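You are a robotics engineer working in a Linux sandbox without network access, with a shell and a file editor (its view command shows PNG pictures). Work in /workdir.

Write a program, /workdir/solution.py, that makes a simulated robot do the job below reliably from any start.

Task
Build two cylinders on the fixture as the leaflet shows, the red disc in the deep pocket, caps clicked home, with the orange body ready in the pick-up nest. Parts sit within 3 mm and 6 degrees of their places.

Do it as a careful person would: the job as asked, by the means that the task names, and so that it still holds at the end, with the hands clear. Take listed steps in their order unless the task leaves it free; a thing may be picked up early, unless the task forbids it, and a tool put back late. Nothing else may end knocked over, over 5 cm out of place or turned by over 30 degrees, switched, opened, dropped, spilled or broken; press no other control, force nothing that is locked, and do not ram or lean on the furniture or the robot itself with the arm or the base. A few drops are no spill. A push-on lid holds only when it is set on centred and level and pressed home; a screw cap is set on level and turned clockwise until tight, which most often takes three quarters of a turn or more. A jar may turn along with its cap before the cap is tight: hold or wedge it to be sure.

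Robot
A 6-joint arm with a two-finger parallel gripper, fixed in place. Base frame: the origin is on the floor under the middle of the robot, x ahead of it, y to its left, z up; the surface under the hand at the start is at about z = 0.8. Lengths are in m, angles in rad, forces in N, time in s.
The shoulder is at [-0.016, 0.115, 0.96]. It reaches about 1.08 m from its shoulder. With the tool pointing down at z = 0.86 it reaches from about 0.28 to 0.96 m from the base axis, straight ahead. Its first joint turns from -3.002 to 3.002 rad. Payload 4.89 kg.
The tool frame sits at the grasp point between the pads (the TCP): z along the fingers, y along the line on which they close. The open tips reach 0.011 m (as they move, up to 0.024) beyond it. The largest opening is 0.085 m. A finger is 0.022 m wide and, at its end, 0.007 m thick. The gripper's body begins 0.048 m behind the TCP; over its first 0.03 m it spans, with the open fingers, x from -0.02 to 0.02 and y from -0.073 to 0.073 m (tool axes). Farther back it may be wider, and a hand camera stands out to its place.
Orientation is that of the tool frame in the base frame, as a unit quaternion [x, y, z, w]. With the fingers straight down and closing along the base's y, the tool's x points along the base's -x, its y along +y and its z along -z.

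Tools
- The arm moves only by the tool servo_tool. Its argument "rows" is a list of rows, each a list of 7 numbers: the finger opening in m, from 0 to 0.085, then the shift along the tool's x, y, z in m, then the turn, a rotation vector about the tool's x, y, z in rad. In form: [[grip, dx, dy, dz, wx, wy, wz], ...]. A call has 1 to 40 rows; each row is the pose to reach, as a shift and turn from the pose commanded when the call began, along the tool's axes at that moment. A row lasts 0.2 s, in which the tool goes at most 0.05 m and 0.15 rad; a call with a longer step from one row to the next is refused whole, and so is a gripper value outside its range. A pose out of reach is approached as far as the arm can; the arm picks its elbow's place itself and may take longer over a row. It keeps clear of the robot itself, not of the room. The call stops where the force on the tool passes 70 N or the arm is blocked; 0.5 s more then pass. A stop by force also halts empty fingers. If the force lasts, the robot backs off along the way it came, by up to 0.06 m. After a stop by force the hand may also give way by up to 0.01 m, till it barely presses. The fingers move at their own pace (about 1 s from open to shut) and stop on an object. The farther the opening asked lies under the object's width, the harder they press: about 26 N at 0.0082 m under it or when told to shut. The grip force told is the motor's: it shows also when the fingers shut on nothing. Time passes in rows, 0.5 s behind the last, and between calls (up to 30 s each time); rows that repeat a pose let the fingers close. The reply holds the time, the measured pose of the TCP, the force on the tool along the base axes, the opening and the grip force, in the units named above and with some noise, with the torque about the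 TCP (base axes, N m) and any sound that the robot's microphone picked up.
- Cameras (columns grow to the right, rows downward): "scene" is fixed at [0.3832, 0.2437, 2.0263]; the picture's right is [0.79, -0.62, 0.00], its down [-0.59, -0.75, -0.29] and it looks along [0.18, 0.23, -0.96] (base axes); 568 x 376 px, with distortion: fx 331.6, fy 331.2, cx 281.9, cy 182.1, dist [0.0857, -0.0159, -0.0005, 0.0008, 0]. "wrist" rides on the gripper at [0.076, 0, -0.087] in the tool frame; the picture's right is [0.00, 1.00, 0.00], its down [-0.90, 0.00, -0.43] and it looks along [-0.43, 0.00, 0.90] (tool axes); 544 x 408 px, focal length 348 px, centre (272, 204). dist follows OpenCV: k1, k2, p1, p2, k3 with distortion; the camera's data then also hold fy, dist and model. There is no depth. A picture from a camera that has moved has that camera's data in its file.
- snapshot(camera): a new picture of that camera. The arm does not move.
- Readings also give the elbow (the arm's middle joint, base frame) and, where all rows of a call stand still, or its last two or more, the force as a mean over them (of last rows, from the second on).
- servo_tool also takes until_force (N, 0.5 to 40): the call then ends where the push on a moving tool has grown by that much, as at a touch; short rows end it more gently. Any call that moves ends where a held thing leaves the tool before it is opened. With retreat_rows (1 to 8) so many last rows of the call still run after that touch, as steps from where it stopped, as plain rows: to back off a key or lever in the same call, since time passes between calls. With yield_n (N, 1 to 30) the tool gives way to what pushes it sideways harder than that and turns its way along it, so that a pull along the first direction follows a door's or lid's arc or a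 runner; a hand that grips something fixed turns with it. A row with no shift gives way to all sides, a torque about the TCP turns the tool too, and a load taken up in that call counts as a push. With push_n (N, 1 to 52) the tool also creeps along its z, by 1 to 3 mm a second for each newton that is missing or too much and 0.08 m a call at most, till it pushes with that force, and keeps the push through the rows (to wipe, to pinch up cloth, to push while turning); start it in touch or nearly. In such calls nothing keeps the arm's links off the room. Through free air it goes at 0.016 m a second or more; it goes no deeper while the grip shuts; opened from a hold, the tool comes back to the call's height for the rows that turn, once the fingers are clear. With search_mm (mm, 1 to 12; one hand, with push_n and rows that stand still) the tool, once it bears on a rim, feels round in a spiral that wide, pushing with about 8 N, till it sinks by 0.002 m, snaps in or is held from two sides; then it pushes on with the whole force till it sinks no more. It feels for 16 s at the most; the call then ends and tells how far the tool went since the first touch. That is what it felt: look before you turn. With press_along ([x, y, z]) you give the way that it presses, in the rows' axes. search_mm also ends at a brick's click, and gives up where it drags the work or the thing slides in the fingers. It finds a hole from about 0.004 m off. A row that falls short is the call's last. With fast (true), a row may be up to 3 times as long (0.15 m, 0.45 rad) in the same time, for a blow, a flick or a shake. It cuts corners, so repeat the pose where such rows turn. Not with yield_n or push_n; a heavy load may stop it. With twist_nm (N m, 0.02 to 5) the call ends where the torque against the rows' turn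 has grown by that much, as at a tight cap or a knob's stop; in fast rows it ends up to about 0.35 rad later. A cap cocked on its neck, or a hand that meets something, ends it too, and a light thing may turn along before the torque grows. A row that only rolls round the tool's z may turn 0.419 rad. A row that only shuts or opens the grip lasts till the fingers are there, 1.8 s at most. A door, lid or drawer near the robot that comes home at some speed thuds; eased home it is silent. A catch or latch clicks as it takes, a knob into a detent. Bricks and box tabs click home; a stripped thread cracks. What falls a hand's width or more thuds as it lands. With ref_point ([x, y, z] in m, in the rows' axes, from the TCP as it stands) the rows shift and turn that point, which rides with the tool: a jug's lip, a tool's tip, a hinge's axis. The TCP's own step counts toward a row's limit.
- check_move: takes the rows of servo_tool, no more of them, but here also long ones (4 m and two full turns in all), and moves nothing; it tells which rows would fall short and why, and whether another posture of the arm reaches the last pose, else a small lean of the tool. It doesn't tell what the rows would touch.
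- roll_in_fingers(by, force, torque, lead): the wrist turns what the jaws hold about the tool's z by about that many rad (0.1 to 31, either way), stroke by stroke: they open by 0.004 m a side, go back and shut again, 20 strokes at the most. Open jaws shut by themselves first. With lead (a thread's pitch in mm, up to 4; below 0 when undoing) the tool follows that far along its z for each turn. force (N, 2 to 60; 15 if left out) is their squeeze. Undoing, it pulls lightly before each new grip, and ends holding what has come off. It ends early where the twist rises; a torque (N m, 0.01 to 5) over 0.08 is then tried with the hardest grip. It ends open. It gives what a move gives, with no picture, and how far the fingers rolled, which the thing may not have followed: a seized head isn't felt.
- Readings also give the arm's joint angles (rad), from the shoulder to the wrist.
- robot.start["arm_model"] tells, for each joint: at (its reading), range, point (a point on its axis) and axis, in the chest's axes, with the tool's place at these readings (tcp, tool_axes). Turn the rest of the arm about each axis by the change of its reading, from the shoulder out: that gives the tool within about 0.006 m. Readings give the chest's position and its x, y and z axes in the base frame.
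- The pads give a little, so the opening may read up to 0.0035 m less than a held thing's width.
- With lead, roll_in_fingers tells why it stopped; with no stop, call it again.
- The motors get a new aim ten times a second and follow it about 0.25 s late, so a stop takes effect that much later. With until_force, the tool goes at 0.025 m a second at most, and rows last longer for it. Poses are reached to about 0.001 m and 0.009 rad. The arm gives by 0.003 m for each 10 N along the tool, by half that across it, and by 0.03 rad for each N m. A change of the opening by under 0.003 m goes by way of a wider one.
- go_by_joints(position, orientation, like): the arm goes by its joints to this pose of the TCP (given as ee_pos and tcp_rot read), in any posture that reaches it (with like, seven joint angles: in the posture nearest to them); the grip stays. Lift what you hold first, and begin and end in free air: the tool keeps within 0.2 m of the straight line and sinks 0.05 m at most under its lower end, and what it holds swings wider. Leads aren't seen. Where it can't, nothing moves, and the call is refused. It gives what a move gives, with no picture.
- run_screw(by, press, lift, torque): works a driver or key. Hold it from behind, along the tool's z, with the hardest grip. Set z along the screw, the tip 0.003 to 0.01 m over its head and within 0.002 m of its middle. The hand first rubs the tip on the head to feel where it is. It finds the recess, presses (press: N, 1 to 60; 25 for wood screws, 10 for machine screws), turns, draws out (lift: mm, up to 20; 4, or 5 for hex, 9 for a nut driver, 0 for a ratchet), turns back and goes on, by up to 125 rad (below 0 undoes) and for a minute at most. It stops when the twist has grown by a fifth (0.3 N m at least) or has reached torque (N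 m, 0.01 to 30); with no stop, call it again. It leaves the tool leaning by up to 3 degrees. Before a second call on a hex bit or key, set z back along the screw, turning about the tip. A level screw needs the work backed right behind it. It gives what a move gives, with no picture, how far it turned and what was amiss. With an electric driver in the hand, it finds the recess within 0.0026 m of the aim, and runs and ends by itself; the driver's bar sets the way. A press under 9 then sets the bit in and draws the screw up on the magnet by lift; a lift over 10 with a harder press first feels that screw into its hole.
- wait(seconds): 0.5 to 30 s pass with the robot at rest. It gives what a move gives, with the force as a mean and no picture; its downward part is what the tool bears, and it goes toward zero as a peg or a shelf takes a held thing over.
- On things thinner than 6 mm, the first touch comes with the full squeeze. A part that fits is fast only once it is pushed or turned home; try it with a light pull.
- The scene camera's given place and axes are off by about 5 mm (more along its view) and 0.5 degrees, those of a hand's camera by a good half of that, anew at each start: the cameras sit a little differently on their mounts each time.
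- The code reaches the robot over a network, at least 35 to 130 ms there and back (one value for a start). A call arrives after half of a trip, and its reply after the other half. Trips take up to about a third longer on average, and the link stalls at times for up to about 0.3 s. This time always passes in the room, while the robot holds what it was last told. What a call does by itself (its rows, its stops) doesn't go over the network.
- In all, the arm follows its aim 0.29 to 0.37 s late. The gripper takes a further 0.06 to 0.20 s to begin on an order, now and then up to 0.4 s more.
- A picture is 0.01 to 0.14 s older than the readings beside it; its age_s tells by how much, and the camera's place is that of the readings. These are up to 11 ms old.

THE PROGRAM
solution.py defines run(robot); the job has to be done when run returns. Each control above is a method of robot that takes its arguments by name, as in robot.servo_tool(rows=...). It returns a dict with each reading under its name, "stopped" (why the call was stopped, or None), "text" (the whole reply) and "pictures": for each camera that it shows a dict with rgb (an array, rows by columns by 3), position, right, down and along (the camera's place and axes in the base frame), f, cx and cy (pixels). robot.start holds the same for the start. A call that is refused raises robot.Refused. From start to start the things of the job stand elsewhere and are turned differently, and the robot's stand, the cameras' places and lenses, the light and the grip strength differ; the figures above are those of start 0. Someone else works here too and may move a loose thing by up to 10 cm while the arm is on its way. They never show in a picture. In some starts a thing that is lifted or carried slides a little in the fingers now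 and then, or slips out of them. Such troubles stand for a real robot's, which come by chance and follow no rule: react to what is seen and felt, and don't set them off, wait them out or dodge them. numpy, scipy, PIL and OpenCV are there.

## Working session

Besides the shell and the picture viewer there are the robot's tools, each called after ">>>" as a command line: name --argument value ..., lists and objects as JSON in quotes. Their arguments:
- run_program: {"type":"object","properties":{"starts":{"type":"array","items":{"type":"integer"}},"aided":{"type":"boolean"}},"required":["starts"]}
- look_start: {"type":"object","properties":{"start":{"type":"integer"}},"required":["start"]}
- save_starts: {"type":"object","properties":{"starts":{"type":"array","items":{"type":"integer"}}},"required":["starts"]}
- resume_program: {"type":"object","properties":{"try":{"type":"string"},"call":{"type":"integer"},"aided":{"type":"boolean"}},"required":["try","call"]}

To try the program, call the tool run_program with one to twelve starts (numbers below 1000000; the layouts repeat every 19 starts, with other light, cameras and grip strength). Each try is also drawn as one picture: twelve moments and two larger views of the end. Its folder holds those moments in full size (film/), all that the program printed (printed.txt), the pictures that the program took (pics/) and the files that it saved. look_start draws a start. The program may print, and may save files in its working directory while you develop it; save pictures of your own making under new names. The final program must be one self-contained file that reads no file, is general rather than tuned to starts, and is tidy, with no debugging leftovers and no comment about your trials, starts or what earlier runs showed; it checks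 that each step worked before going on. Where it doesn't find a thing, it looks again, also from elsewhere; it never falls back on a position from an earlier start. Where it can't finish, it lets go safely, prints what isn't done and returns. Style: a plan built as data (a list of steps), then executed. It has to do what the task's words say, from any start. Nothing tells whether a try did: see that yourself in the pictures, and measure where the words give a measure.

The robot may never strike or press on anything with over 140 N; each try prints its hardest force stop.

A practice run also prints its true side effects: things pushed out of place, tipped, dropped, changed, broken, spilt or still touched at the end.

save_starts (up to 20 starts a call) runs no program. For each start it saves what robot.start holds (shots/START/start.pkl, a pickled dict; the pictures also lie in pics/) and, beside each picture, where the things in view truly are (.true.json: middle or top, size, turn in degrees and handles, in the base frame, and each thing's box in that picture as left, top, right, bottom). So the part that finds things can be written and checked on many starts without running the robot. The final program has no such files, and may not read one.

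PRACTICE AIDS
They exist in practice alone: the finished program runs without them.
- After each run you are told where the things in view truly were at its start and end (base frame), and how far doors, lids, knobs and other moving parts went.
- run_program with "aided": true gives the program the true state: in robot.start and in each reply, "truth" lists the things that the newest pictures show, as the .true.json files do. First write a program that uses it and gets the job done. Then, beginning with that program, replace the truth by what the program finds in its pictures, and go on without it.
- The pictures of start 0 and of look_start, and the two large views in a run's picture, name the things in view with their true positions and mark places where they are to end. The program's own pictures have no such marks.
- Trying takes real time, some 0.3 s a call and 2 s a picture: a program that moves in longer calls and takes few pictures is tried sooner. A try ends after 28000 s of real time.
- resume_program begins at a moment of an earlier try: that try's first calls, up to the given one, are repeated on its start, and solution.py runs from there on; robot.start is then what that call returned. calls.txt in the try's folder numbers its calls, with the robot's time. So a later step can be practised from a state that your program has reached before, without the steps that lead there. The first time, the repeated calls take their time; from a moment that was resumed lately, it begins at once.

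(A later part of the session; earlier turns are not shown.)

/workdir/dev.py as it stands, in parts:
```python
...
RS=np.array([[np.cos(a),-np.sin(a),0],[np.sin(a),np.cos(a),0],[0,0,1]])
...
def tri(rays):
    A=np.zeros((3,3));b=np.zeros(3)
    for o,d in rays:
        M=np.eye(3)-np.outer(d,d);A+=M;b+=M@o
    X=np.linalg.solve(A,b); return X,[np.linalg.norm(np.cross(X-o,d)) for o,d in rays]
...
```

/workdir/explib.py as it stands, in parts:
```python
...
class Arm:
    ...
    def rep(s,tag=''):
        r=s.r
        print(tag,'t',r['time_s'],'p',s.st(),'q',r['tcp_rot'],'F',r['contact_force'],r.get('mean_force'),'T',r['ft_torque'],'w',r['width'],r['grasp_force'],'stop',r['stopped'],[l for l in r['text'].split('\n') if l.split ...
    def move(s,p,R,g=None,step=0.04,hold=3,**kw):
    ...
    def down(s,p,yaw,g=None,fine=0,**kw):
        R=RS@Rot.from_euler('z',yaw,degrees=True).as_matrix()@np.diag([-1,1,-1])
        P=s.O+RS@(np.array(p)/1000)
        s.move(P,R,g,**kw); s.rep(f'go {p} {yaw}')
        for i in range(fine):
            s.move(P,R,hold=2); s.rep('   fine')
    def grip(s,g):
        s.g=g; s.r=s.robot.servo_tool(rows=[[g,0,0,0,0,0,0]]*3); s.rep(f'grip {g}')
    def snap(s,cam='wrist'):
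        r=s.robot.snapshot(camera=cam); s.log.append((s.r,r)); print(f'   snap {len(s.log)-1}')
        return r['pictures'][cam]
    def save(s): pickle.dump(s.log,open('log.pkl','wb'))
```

```bash
cd /workdir; cat > sv.py <<'EOF'
import pickle, numpy as np, cv2, sys
from scipy.spatial.transform import Rotation as Rot
from scipy.optimize import least_squares
from scipy.ndimage import map_coordinates, gaussian_filter1d
from PIL import Image, ImageDraw
from dev import RS
class V:
    def __init__(s,p,x,O):
        R=np.array([p['right'],p['down'],p['along']]).T; u,_,vt=np.linalg.svd(R); R=u@vt
        s.o=RS.T@(p['position']+R@x[:3]-O)*1000; s.R=RS.T@R@Rot.from_rotvec(x[3:6]).as_matrix(); s.f=p['f']; s.c=np.array([p['cx'],p['cy']])+(x[6:8] if len(x)>6 else 0); s.rgb=p['rgb']; s.im=s.rgb.astype(np.float32)
    def proj(s,X):
        Y=(np.asarray(X,float)-s.o)@s.R; return Y[...,:2]/Y[...,2:]*s.f+s.c
    def ray(s,uv):
        d=s.R@np.array([*(np.array(uv)-s.c)/s.f,1]); return s.o,d/np.linalg.norm(d)
    def samp(s,X):
        uv=s.proj(X).astype(np.float32); return cv2.remap(s.im,uv[...,0],uv[...,1],cv2.INTER_CUBIC)
    def ortho(s,c,z,half,k):
        g=(np.arange(int(2*half*k))+.5)/k-half
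        X=np.stack(np.broadcast_arrays(c[0]+g[None,:],c[1]-g[:,None],z),-1); return s.samp(X).clip(0,255).astype(np.uint8)
def orthos(views,ids,c,z,half,k,out,cols=3,grid=10):
    n=int(2*half*k); M=Image.new('RGB',(n*cols,n*((len(ids)+cols-1)//cols)))
    for q,i in enumerate(ids):
        im=Image.fromarray(views[i].ortho(c,z,half,k)); d=ImageDraw.Draw(im)
        for gx in range(int(np.ceil((c[0]-half)/grid))*grid,int(c[0]+half),grid):
            d.text(((gx-c[0]+half)*k,0),str(gx),fill=(255,0,255))
            for gy in range(int(np.ceil((c[1]-half)/grid))*grid,int(c[1]+half),grid):
                u,v=(gx-c[0]+half)*k,(c[1]+half-gy)*k; d.ellipse([u-1,v-1,u+1,v+1],fill=(255,0,255)); d.text((0,v),str(gy),fill=(255,0,255))
        d.text((n-60,n-15),f'{i} z{z}',fill=(0,255,255)); M.paste(im,(n*(q%cols),n*(q//cols)))
    M.save(out)
def fitcircle(views,ids,c,z,r,w=1.5,side=None,fixz=False,verbose=True):
    x=np.array([c[0],c[1],z,r],float); th=np.radians(np.arange(0,360,5)); u=np.c_[np.cos(th),np.sin(th),0*th]
    for it in range(6):
        obs=[]
        t=np.linspace(-w,w,31)
        for i in ids:
            v=views[i]; X=x[:3]+u[:,None]*(x[3]+t)[None,:,None]
            I=v.samp(X); G=np.linalg.norm(gaussian_filter1d(I,1.5,axis=1,order=1,mode='nearest'),axis=2)
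            k=G.argmax(1); uv=v.proj(X[np.arange(len(k)),k]); ok=(k>0)&(k<30)&(G.max(1)>1.0)&(uv>3).all(1)&(uv<[540,404]).all(1)
            if side:
                d=v.o-x[:3]; d[2]=0; dn=np.linalg.norm(d)
                ok&=(side*(u@d-x[3])>5)
            obs.append((v,uv[ok]))
        def res(y):
            o=[]
            for v,uv in obs:
                d=np.c_[(uv-v.c)/v.f,np.ones(len(uv))]@v.R.T; Pp=v.o+d*(((z if fixz else y[2])-v.o[2])/d[:,2])[:,None]
                o.append(np.linalg.norm(Pp[:,:2]-y[:2],axis=1)-y[3])
            return np.concatenate(o)
        s=least_squares(res,x,loss='cauchy',f_scale=0.2); x=s.x
        if fixz: x[2]=z
    if verbose: print('  circle',x.round(2),len(s.fun),np.median(abs(s.fun)).round(3))
    return x
def load15():
    L=pickle.load(open('runs/005_start15/log.pkl','rb'))
    x=np.load('tmp/cal15.npy')
    return [V(l[1]['pictures']['wrist'],x,np.array([0.583,0.222,0])) for l in L]
EOF
python3 - <<'EOF'
from sv import *
x=np.load('/workdir/tmp/cal15.npy')
Vs=load15()
print('ring'); c=fitcircle(Vs,[10,11,12,13,14],(143,0),807,11.5,w=3)
print('cap'); c=fitcircle(Vs,[2,4,5,6,7,8,9],(-35,0),816,20,w=3,side=-1)
print('green'); c=fitcircle(Vs,[1,2,3,5],(-201,0),832,20,w=3,side=-1)
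EOF
```

```text
ring
  circle [ 1.4197e+02 -5.7000e-01  8.0966e+02  1.1640e+01] 360 0.561
cap
  circle [-3.5470e+01 -2.3000e-01  8.1786e+02  2.0250e+01] 305 0.192
green
  circle [-2.0178e+02 -8.0000e-02  8.3501e+02  1.9900e+01] 161 0.178
```

```bash
cd /workdir; python3 - <<'EOF'
from sv import *
np.set_printoptions(suppress=True)
x=np.load('/workdir/tmp/cal15.npy'); x[:3]+=0.0027*np.array([0,-0.43,0.903]); np.save('tmp/cal15.npy',x); print(x)
Vs=load15()
orthos(Vs,[17,18,20,21,16,22],(-78,190),830,62,5,'tmp/m.png')
orthos(Vs,[24,25,26,27,28,29],(-222,190),835,50,6,'tmp/m2.png')
# fingertips
for i,w in ((29,85.3),(31,40.2),(34,0)):
    v=Vs[i]
EOF
```

```text
[-0.0013953   0.00071073  0.0072159   0.00069416 -0.00361798  0.00186176]
```

View /workdir/tmp/m.png

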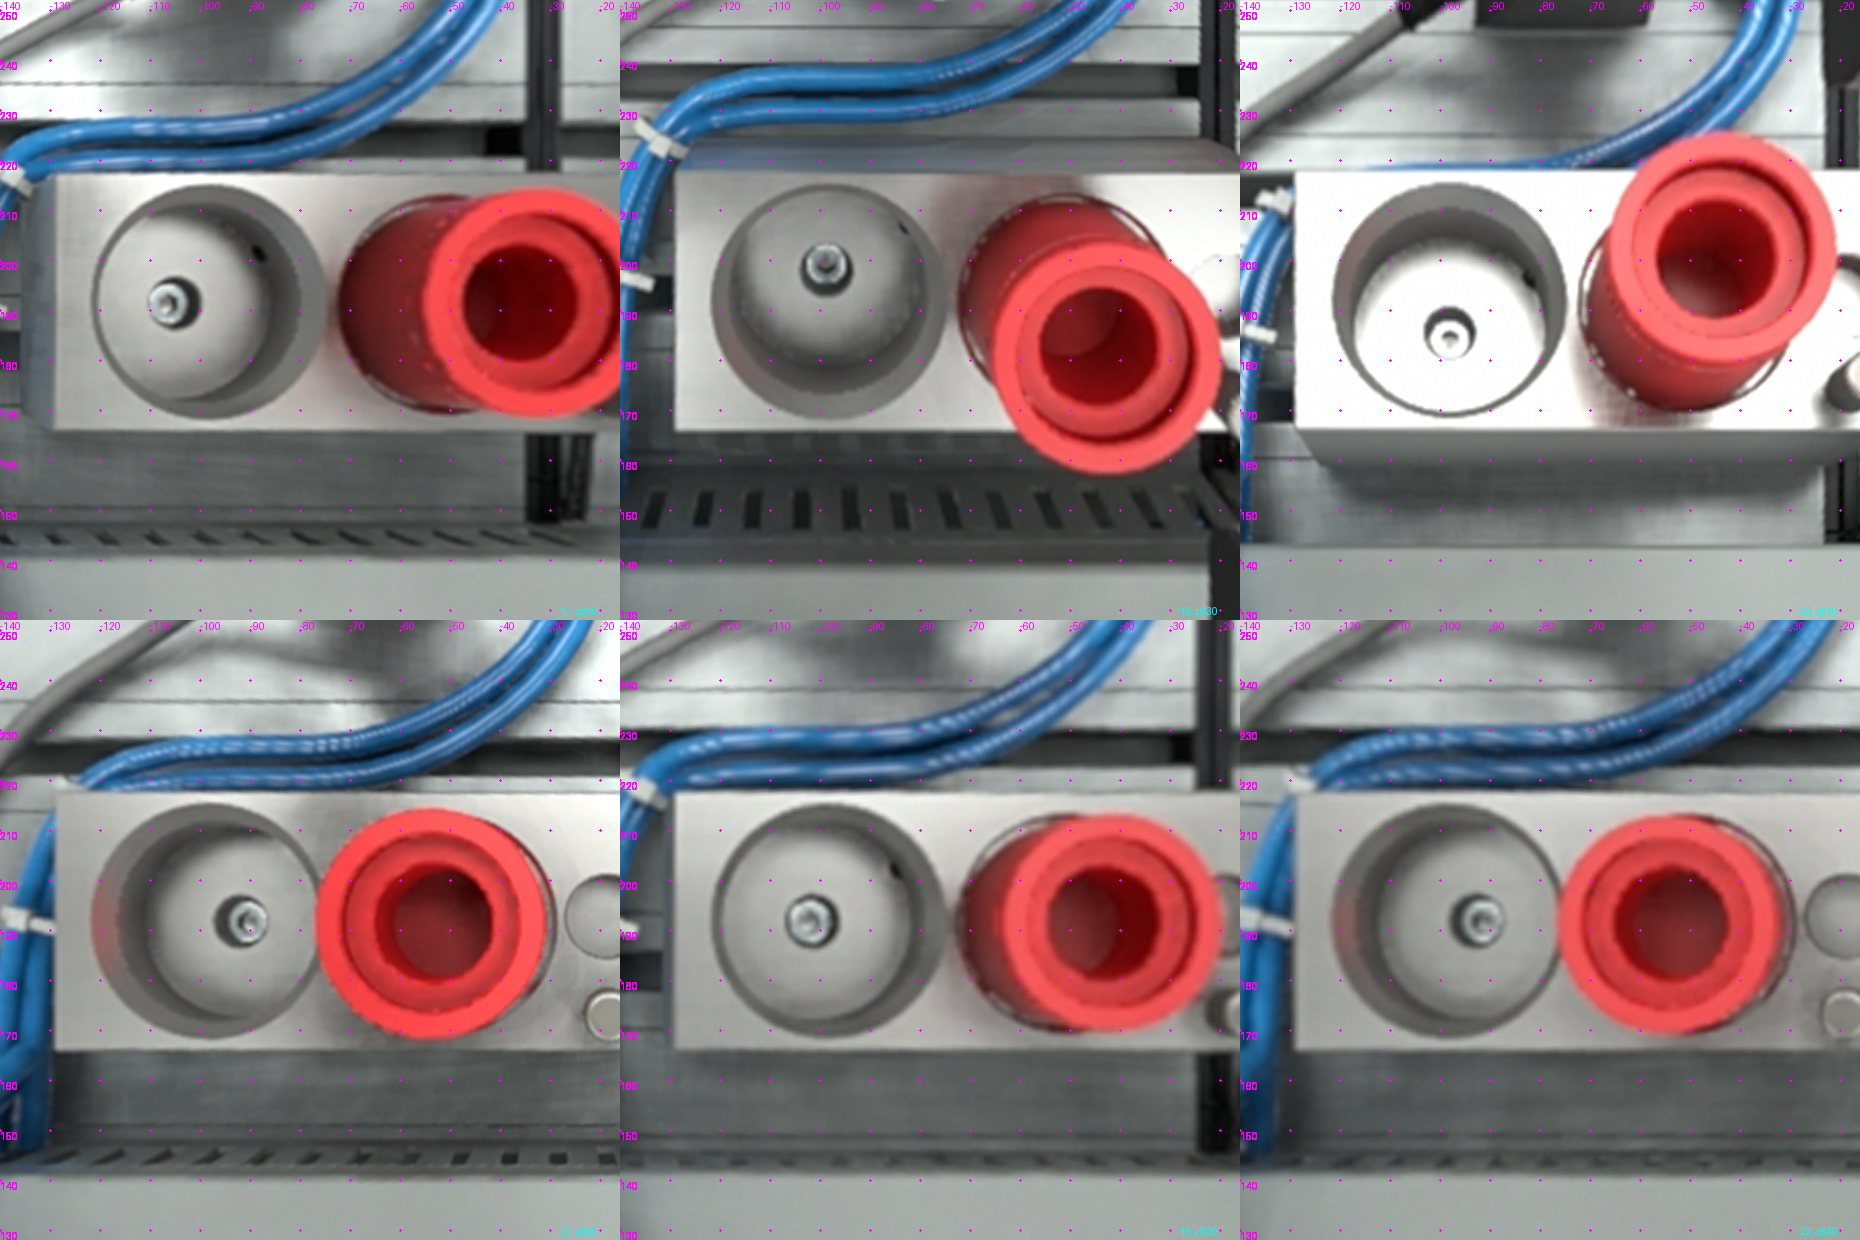

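View /workdir/tmp/m2.png

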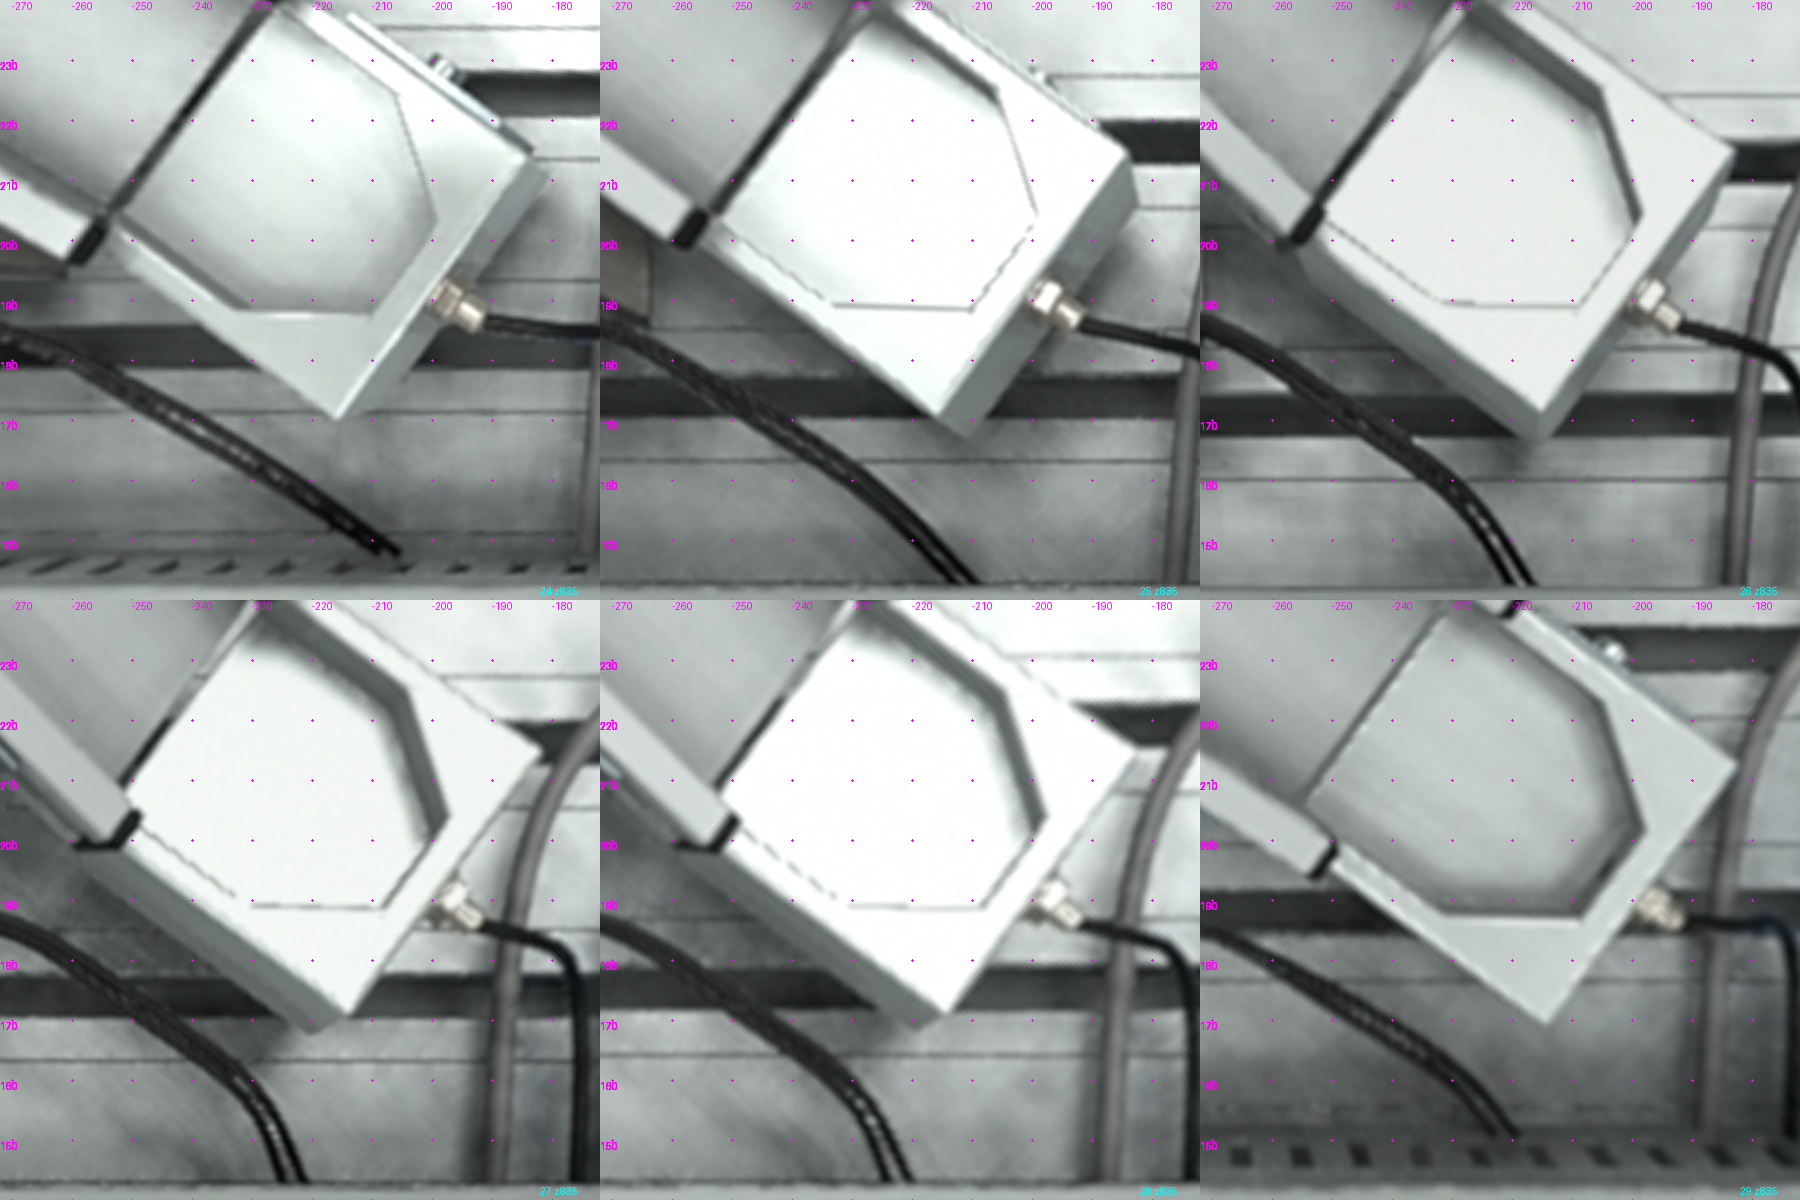

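```bash
cd /workdir; python3 - <<'EOF'
from sv import *
from dev import tri
np.set_printoptions(suppress=True,precision=2)
Vs=load15()
def T(name,obs,c=(-222,190),half=50,k=6,z=835):
    rs=[]
    for i,(u,v) in obs.items():
        X=np.array([c[0]-half+u/k,c[1]+half-v/k,z]); d=X-Vs[i].o; rs.append((Vs[i].o,d/np.linalg.norm(d)))
    X,e=tri(rs); print(name,X,np.array(e)); return X
T('A',{24:(336,419),27:(347,414),29:(346,424),26:(341,411),25:(338,415)})
T('B',{24:(532,157),27:(543,148),29:(537,165),26:(535,148),25:(529,153)})
T('C1',{24:(243,311),26:(243,303),27:(251,306),29:(246,318)})
T('C2',{24:(372,314),25:(372,310),26:(380,307),27:(384,309),29:(384,322)})
T('C3',{24:(438,222),26:(443,215),27:(451,217),29:(446,229)})
T('C4',{24:(399,96),25:(399,90),26:(403,88),27:(410,89),29:(405,103)})
kw=dict(c=(-78,190),half=62,k=5,z=830)
T('pin',{17:(259,254),18:(904-620,228),20:(1528-1240,278),16:(895-620,868-620)},**kw)
T('screw',{17:(167,304),18:(828-620,264),20:(1450-1240,341),21:(248,921-620),16:(808-620,921-620),22:(1484-1240,921-620)},**kw)
F=[16,17,18,20,21,22]
print('deep rim'); fitcircle(Vs,F,(-98,192),830,23.2,w=1.5)
print('deep inner'); fitcircle(Vs,F,(-98,192),827,20.7,w=1.0,side=-1)
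print('deep floor'); fitcircle(Vs,F,(-98,192),817,20.7,w=1.5,side=-1)
print('cbore'); fitcircle(Vs,F,(-98,192),817,5.5,w=1.5)
print('red top'); fitcircle(Vs,F,(-50,192),852,20,w=1.5,side=-1)
print('red recess'); fitcircle(Vs,F,(-50,192),852,15,w=1.2,side=-1)
print('red bore'); fitcircle(Vs,F,(-50,192),848,10.5,w=1.2)
print('green top'); fitcircle(Vs,[1,2,3,5],(-201,0),832,20,w=1.5,side=-1)
print('green recess'); fitcircle(Vs,[1,2,3],(-201.5,0),832,15,w=1.2,side=-1)
print('green bore'); fitcircle(Vs,[1,2,3],(-201.5,0),828,8.5,w=1.2)
print('cap'); fitcircle(Vs,[2,4,5,6,7,8,9],(-35,0),815.5,20,w=1.5,side=-1)
print('cap hole'); fitcircle(Vs,[2,4,5,6,7,8,9],(-35,0),815.5,4,w=1.5)
print('piston head'); fitcircle(Vs,[2,3,4,5,6,7,8,9],(-93,0),810,9.7,w=1.0,side=-1)
print('piston rod'); fitcircle(Vs,[2,3,4,5,6,7,8,9],(-93,0),826,3.6,w=1.2,side=-1)
print('brass head'); fitcircle(Vs,[10,11,12,13],(93,0),810,7.7,w=1.2,side=-1)
print('brass rod'); fitcircle(Vs,[10,11,12,13],(93,0),826,3.6,w=1.2,side=-1)
def crop(i,X,h,k):
    u,v=Vs[i].proj(X); im=cv2.getRectSubPix(Vs[i].rgb,(2*h,2*h),(float(u),float(v))); return cv2.resize(im,None,fx=k,fy=k,interpolation=cv2.INTER_CUBIC)
rows=[[(2,(-143,0,816)),(4,(-143,0,816)),(1,(-143,0,816)),(7,(-143,0,816)),(13,(128,-15,816))],
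[(4,(-93,0,816)),(9,(-93,0,816)),(1,(-93,0,816)),(7,(-93,0,816)),(13,(93,0,816))],
[(9,(35,0,812)),(3,(-35,0,812)),(5,(-35,0,812)),(6,(-201,0,820)),(10,(201,0,820))]]
Image.fromarray(np.vstack([np.hstack([crop(i,X,45,4) for i,X in r]) for r in rows])).save('tmp/m.png')
EOF
```

```text
A [-215.04  170.42  838.07] [0.13 0.06 0.2  0.28 0.19]
B [-183.36  213.32  838.55] [0.64 0.51 0.58 0.23 0.3 ]
C1 [-230.98  188.1   837.75] [0.63 0.46 0.27 0.69]
C2 [-209.01  187.43  838.68] [0.32 0.18 0.13 0.21 0.29]
C3 [-198.38  202.59  838.35] [0.29 0.17 0.23 0.37]
C4 [-204.94  223.42  838.18] [0.36 0.13 0.16 0.26 0.55]
pin [-81.57 202.44 817.31] [0.3  0.29 0.37 0.62]
screw [-98.15 191.79 809.46] [0.34 0.45 0.19 0.22 0.43 0.18]
deep rim
  circle [-98.19 191.74 830.2   23.55] 432 0.1
deep inner
  circle [-98.23 191.77 826.61  20.32] 246 0.139
deep floor
  circle [-98.19 191.69 813.92  20.73] 247 0.208
cbore
  circle [-98.22 191.76 814.74   5.5 ] 432 0.294
red top
  circle [-50.65 191.16 852.3   19.79] 255 0.121
red recess
  circle [-50.57 191.29 850.63  15.91] 244 0.161
red bore
  circle [-50.56 191.24 847.72  10.58] 432 0.158
green top
  circle [-201.81   -0.08  832.3    19.91] 160 0.107
green recess
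  circle [-201.85    0.02  830.94   15.82] 134 0.154
green bore
  circle [-201.68   -0.16  828.31    8.57] 216 0.171
cap
  circle [-35.49  -0.24 815.2   20.24] 305 0.102
cap hole
  circle [-35.62  -0.29 815.69   4.1 ] 504 0.102
piston head
  circle [-93.69  -0.22 807.78  12.1 ] 296 0.117
piston rod
  circle [-93.71  -0.24 826.03   4.01] 286 0.086
brass head
  circle [ 92.13  -0.16 812.3    7.39] 125 0.332
brass rod
  circle [ 92.14  -0.09 826.46   3.58] 143 0.08
```

View /workdir/tmp/m.png

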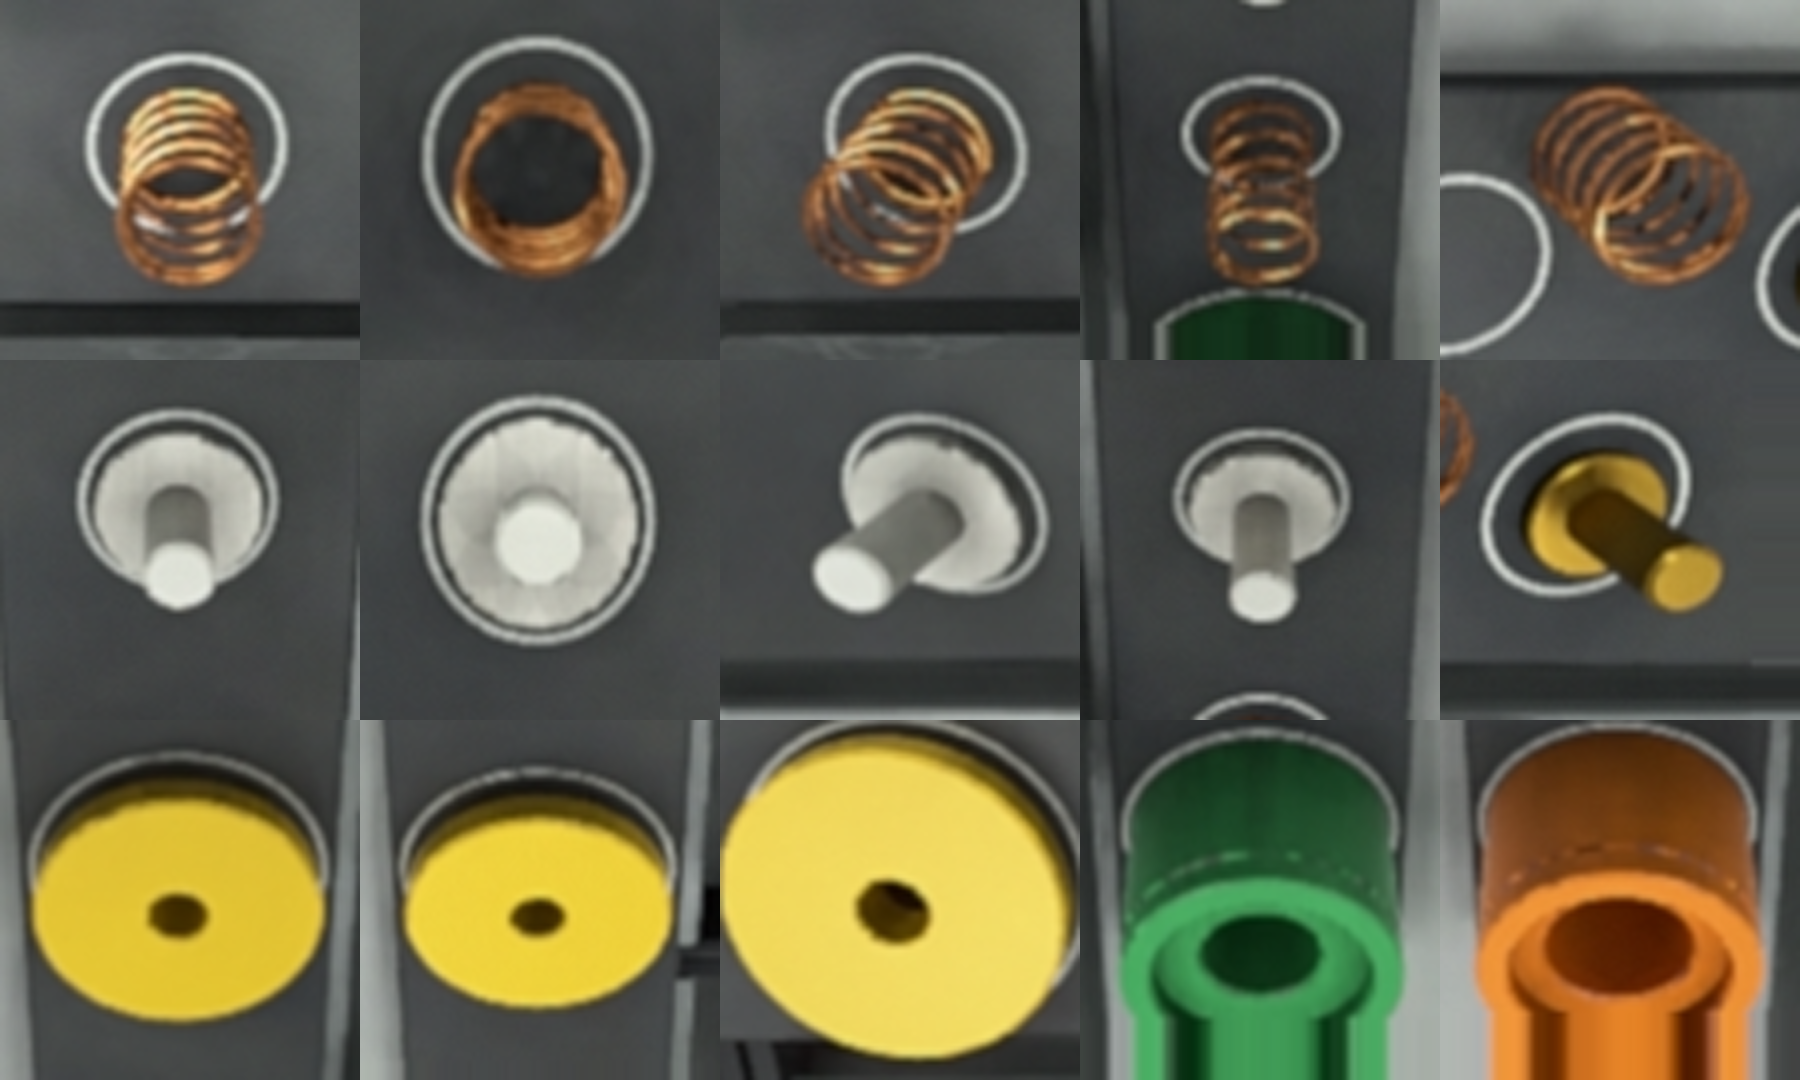

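```bash
cd /workdir; python3 - <<'EOF'
from sv import *
from dev import tri
np.set_printoptions(suppress=True,precision=2)
Vs=load15()
ims=[]
for i in (29,30,31,32,34):
    im=Image.fromarray((255*(Vs[i].rgb/255.)**0.6).astype(np.uint8)).crop((100,225,444,285)).resize((344*5,300),Image.BICUBIC); ims.append(np.array(im))
Image.fromarray(np.vstack(ims)).save('tmp/m.png')
# dense obstacle heights by plane sweep
ids=[0,1,2,3,4,5,6,7,8,9,10,11,12,13,14,15,16,17,18,20,21,22,23,24,25,26,27,28,29]
gx,gy=np.meshgrid(np.arange(-330,260,1.0),np.arange(330,-60,-1.0))
best=np.full(gx.shape,-9.);Z=np.zeros(gx.shape)
for z in np.arange(796,930,2.):
    X=np.stack([gx,gy,0*gx+z],-1); S=0;N=0
    for i in ids:
        v=Vs[i]; Y=(X-v.o)@v.R; uv=v.proj(X)
        ok=(Y[...,2]>20)&(uv[...,0]>2)&(uv[...,0]<541)&(uv[...,1]>2)&(uv[...,1]<405)&~((uv[...,1]>255)&(abs(uv[...,0]-272)>105))
        ok&=np.linalg.norm(X[...,:2]-v.o[:2],axis=-1)<0.8*(v.o[2]-800)
        g=cv2.GaussianBlur(v.samp(X).mean(2),(0,0),0.8); g=g-cv2.GaussianBlur(g,(0,0),3); g/=np.sqrt(cv2.GaussianBlur(g*g,(0,0),3)+4)
        S=S+g*ok;N=N+ok; 
        Q=(g*g*ok) if i==ids[0] else Q+g*g*ok
    sc=cv2.GaussianBlur(((S*S-Q)/np.maximum(N*(N-1),1)*(N>2)),(0,0),3)
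    m=sc>best;best[m]=sc[m];Z[m]=z
c=cv2.applyColorMap(((Z-796)/100*255).clip(0,255).astype(np.uint8),cv2.COLORMAP_TURBO)[...,::-1].copy(); c[best<0.25]=0
im=Image.fromarray(c).resize((590*3,390*3),Image.NEAREST); d=ImageDraw.Draw(im)
for y in range(10,390,15):
    for x in range(10,590,15):
        if best[y,x]>0.25 and Z[y,x]>808: d.text((x*3-6,y*3-5),str(int(Z[y,x]-800)),fill=(255,255,255))
for x in range(-300,260,50): d.text(((x+330)*3,0),str(x),fill=(255,0,255))
for y in range(-50,330,50): d.text((0,(330-y)*3),str(y),fill=(255,0,255))
im.save('tmp/m2.png')
EOF
```

```text
(no output)
```

View /workdir/tmp/m.png

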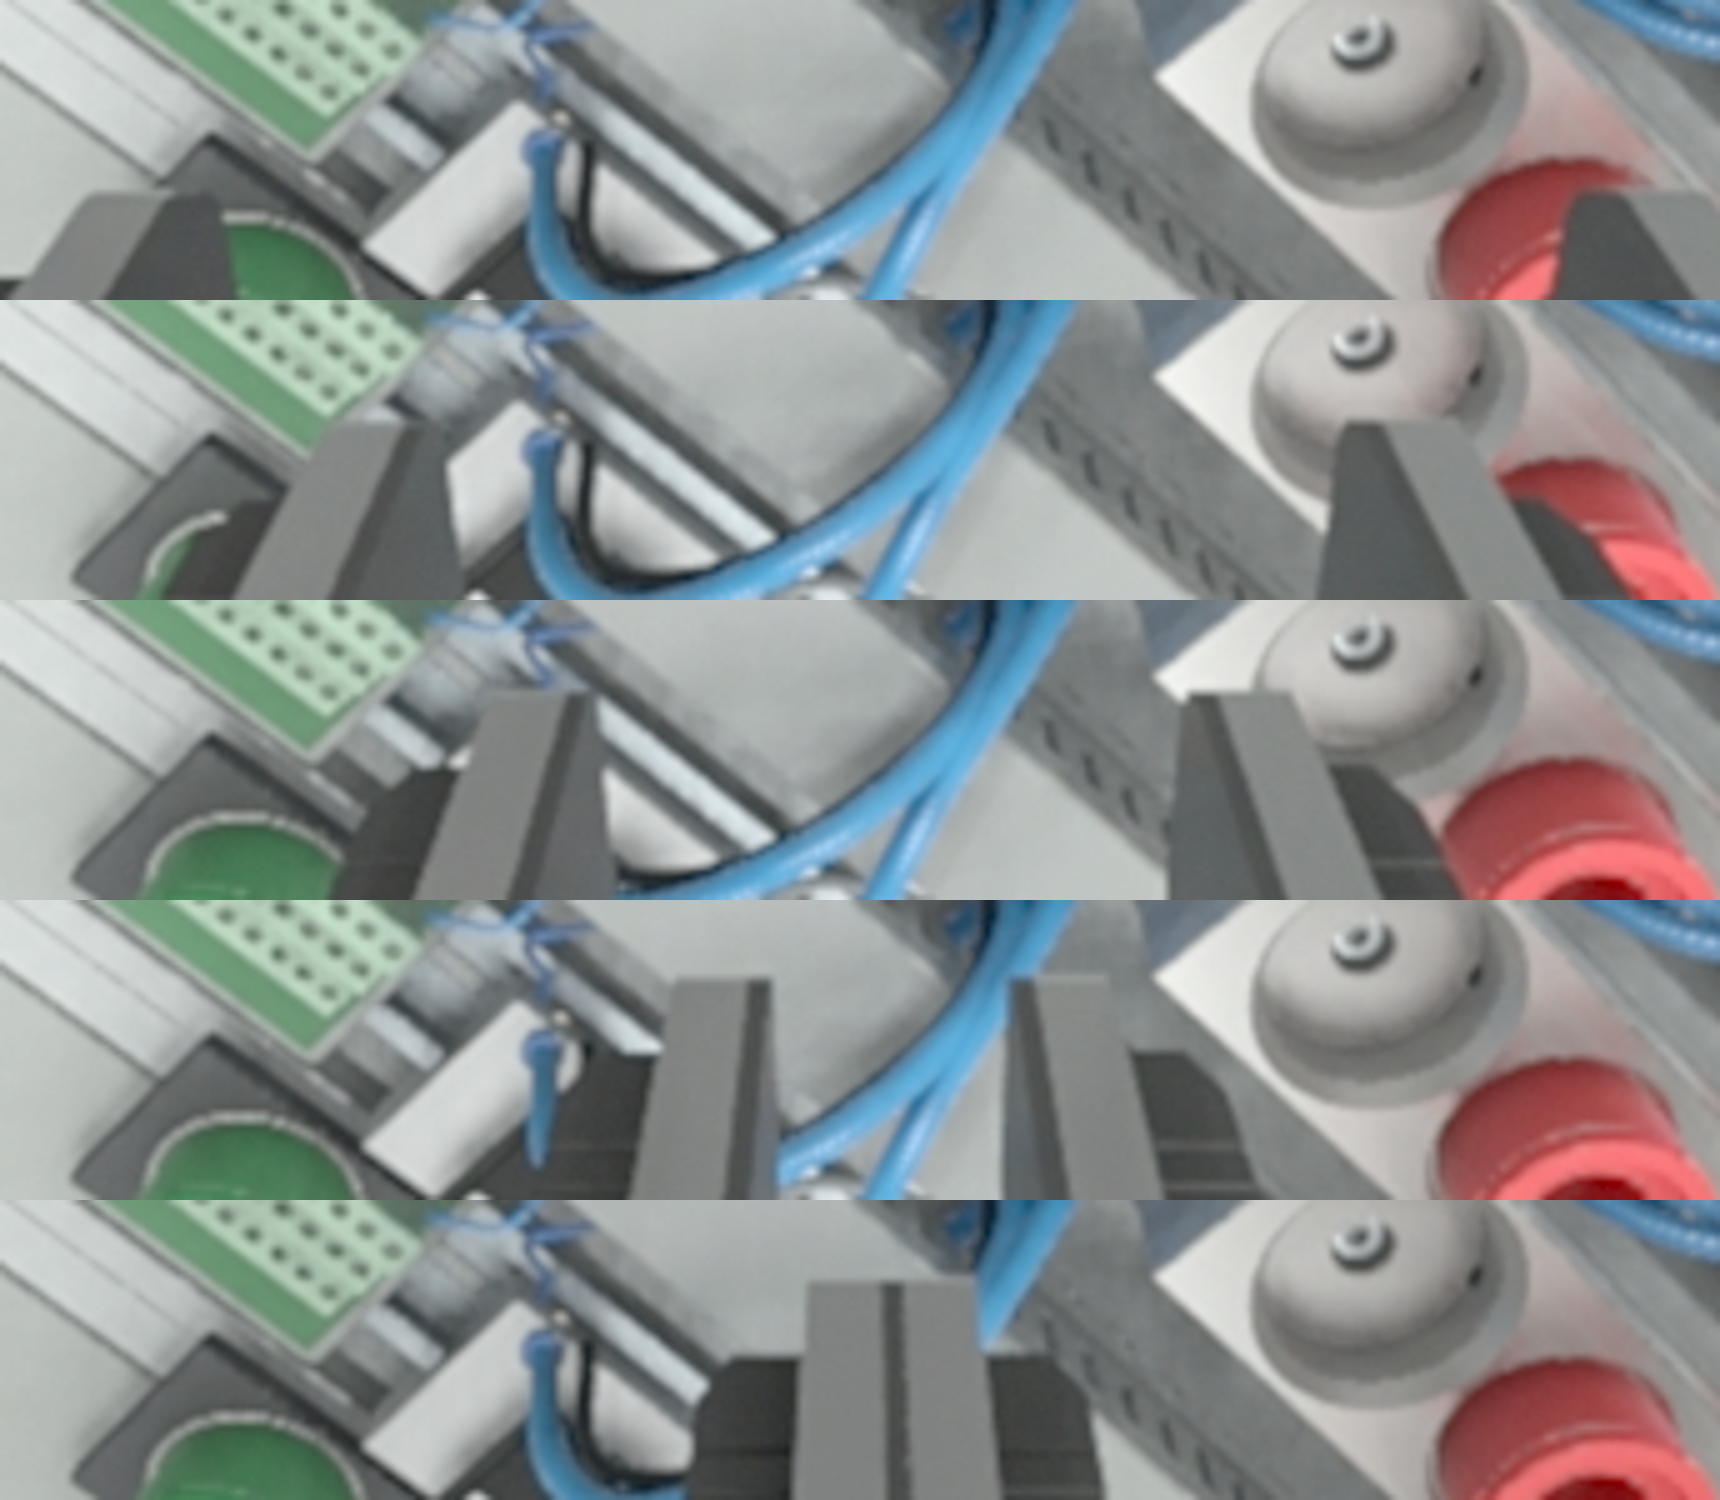

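View /workdir/tmp/m2.png

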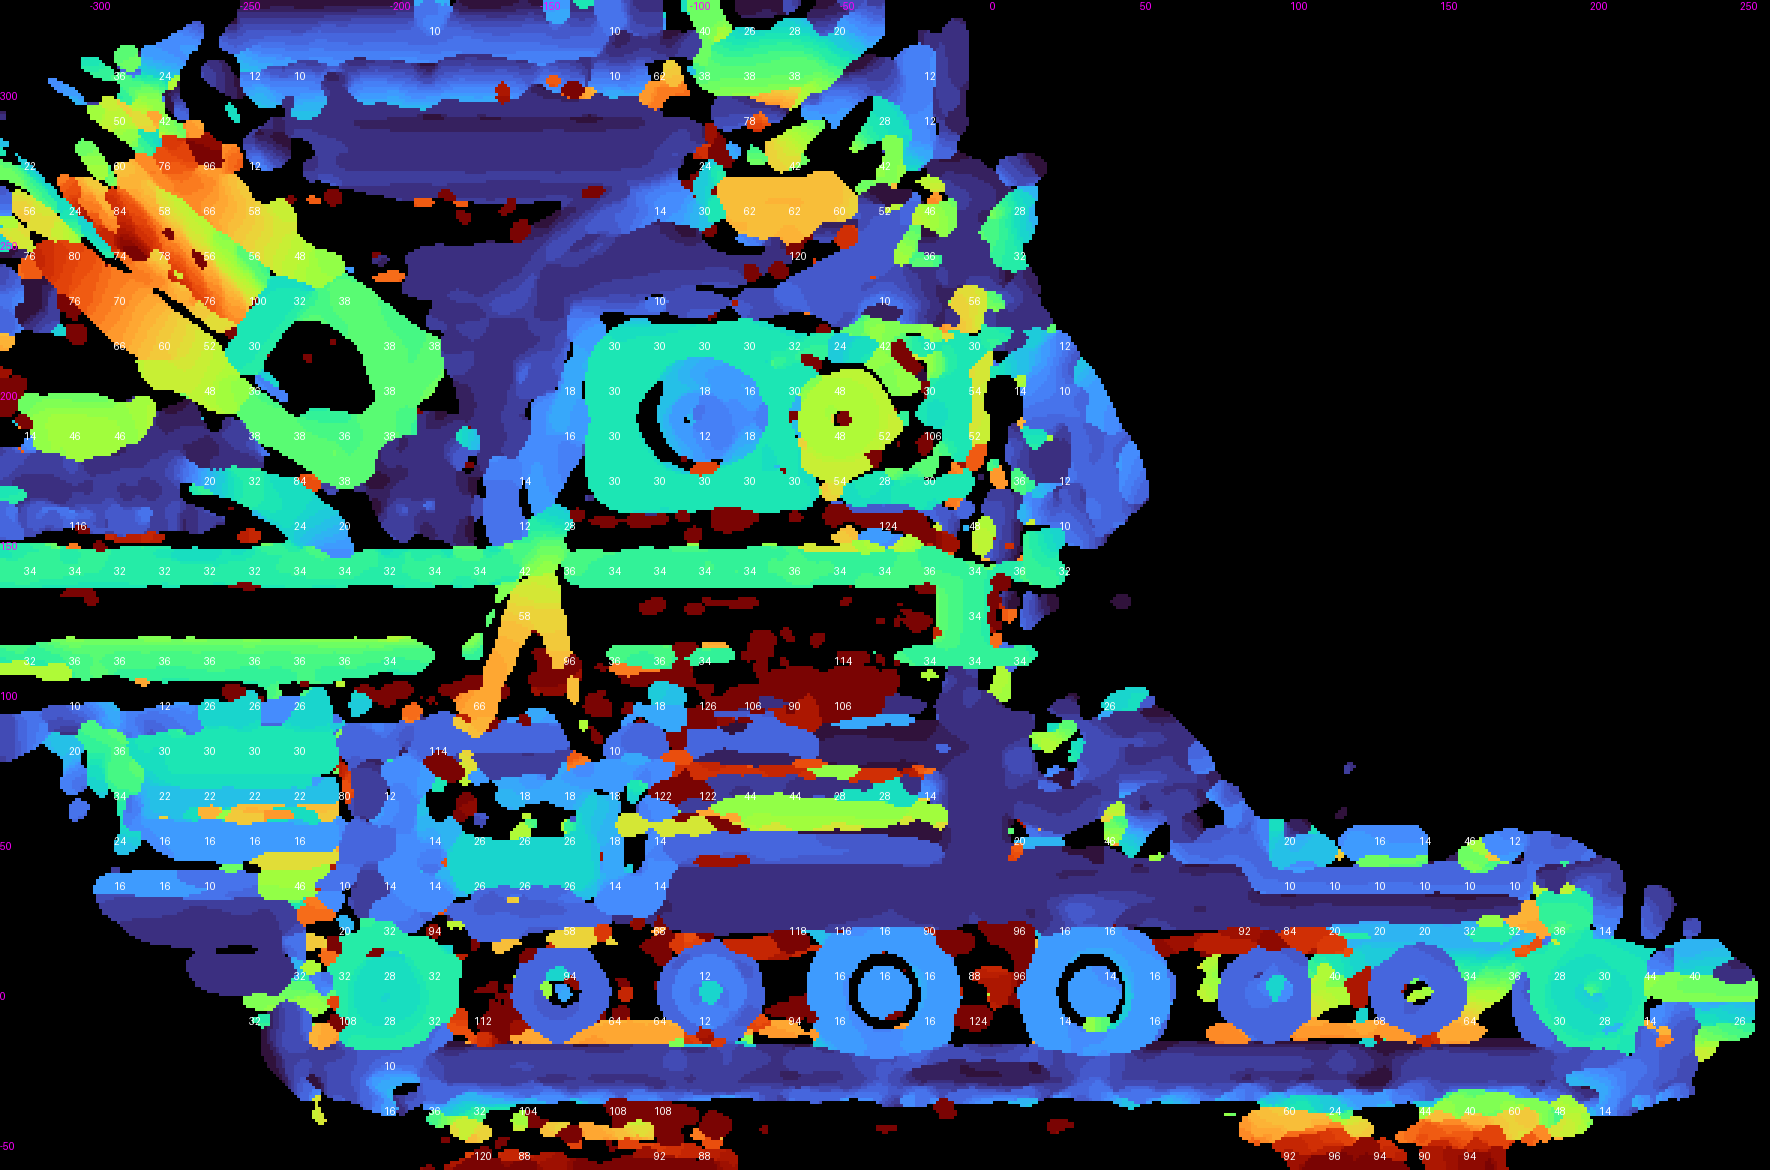

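```bash
cd /workdir; cat > exp.py <<'EOF'
def tip(w): return 24.1-54.6+np.sqrt(54.6**2-(w/2-7)**2)
def lower(A,d,f,step=1.5,**kw):
    n=int(np.ceil(abs(d)/step)); A.r=A.robot.servo_tool(rows=[[A.g,0,0,d/1000*k/n,0,0,0] for k in range(1,n+1)]+[[A.g,0,0,d/1000,0,0,0]]*2,until_force=f,**kw); A.rep(f'lower {d}')
def run(robot):
    A=Arm(robot,[0.583,0.222,0])
    A.down([0,0,900],90,g=0.0,fine=4)
    A.down([0,0,845],90,fine=4)
    lower(A,20,3,step=0.8)
    A.r=robot.wait(seconds=1); A.rep('wait')
    A.down([0,0,920],90)
    A.down([-50.6,191.2,920],0,g=0.052,fine=3); A.snap()
    A.down([-50.6,191.2,840+tip(40)],0,step=0.015,fine=3); A.snap()
    A.grip(0.03); A.snap()
    A.down([-50.6,191.2,900],0,step=0.015); A.snap()
    A.down([-98.2,191.75,900],0,step=0.015,fine=1); A.snap()
    A.down([-98.2,191.75,869],0,step=0.015,fine=3); A.snap()
    lower(A,25,5,step=1)
    A.r=robot.wait(seconds=1); A.rep('wait'); A.snap()
    A.grip(0.048); A.snap()
    A.down([-98.2,191.75,915],0,step=0.015); A.snap()
    # piston
    A.down([-93.7,-0.2,915],0,g=0.03)
    A.down([-93.7,-0.2,870],0,fine=2); A.snap()
    A.down([-93.7,-0.2,819+tip(8)],0,step=0.01,fine=3); A.snap()
    A.grip(0.0); A.snap()
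    A.down([-93.7,-0.2,920],0,step=0.015); A.snap()
    A.down([-98.2,191.75,920],0,step=0.03); A.snap()
    A.down([-98.2,191.75,840+12+24+1],0,step=0.015,fine=3); A.snap()
    lower(A,12,3,step=1); A.snap()
    A.grip(0.016); A.snap()
    A.down([-98.2,191.75,915],0,step=0.015,g=0.03); A.snap()
    # spring
    A.down([-143.7,-0.2,915],0,g=0.028)
    A.down([-143.7,-0.2,870],0,fine=2); A.snap()
    A.down([-143.7,-0.2,820+tip(16)],0,step=0.01,fine=3); A.snap()
    A.grip(0.008); A.snap()
    A.down([-143.7,-0.2,920],0,step=0.015); A.snap()
    A.down([-98.2,191.75,920],0,step=0.03); A.snap()
    A.down([-98.2,191.75,840+13+24+1],0,step=0.015,fine=3); A.snap()
    lower(A,13,3,step=1); A.snap()
    A.grip(0.024); A.snap()
    A.down([-98.2,191.75,915],0,step=0.015,g=0.03); A.snap()
    # cap
    A.down([-35.55,-0.25,915],0,g=0.052)
    A.down([-35.55,-0.25,870],0,fine=2); A.snap()
    A.down([-35.55,-0.25,811.5+tip(40)],0,step=0.01,fine=3); A.snap()
    A.grip(0.03); A.snap()
    A.down([-35.55,-0.25,920],0,step=0.015); A.snap()
    A.down([-98.2,191.75,920],0,step=0.03); A.snap()
    A.down([-98.2,191.75,840+4.5+22.5+5],0,step=0.015,fine=3); A.snap()
    for i in range(9):
        lower(A,1.5,15,step=0.5)
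        if A.r['stopped']: break
    A.snap()
    A.grip(0.048); A.snap()
    A.down([-98.2,191.75,915],0,step=0.015); A.snap()
    A.save()
EOF
sed -i "s/r.get('mean_force')/r.get('mean force')/" explib.py
cat explib.py exp.py > solution.py
```

```text
(no output)
```

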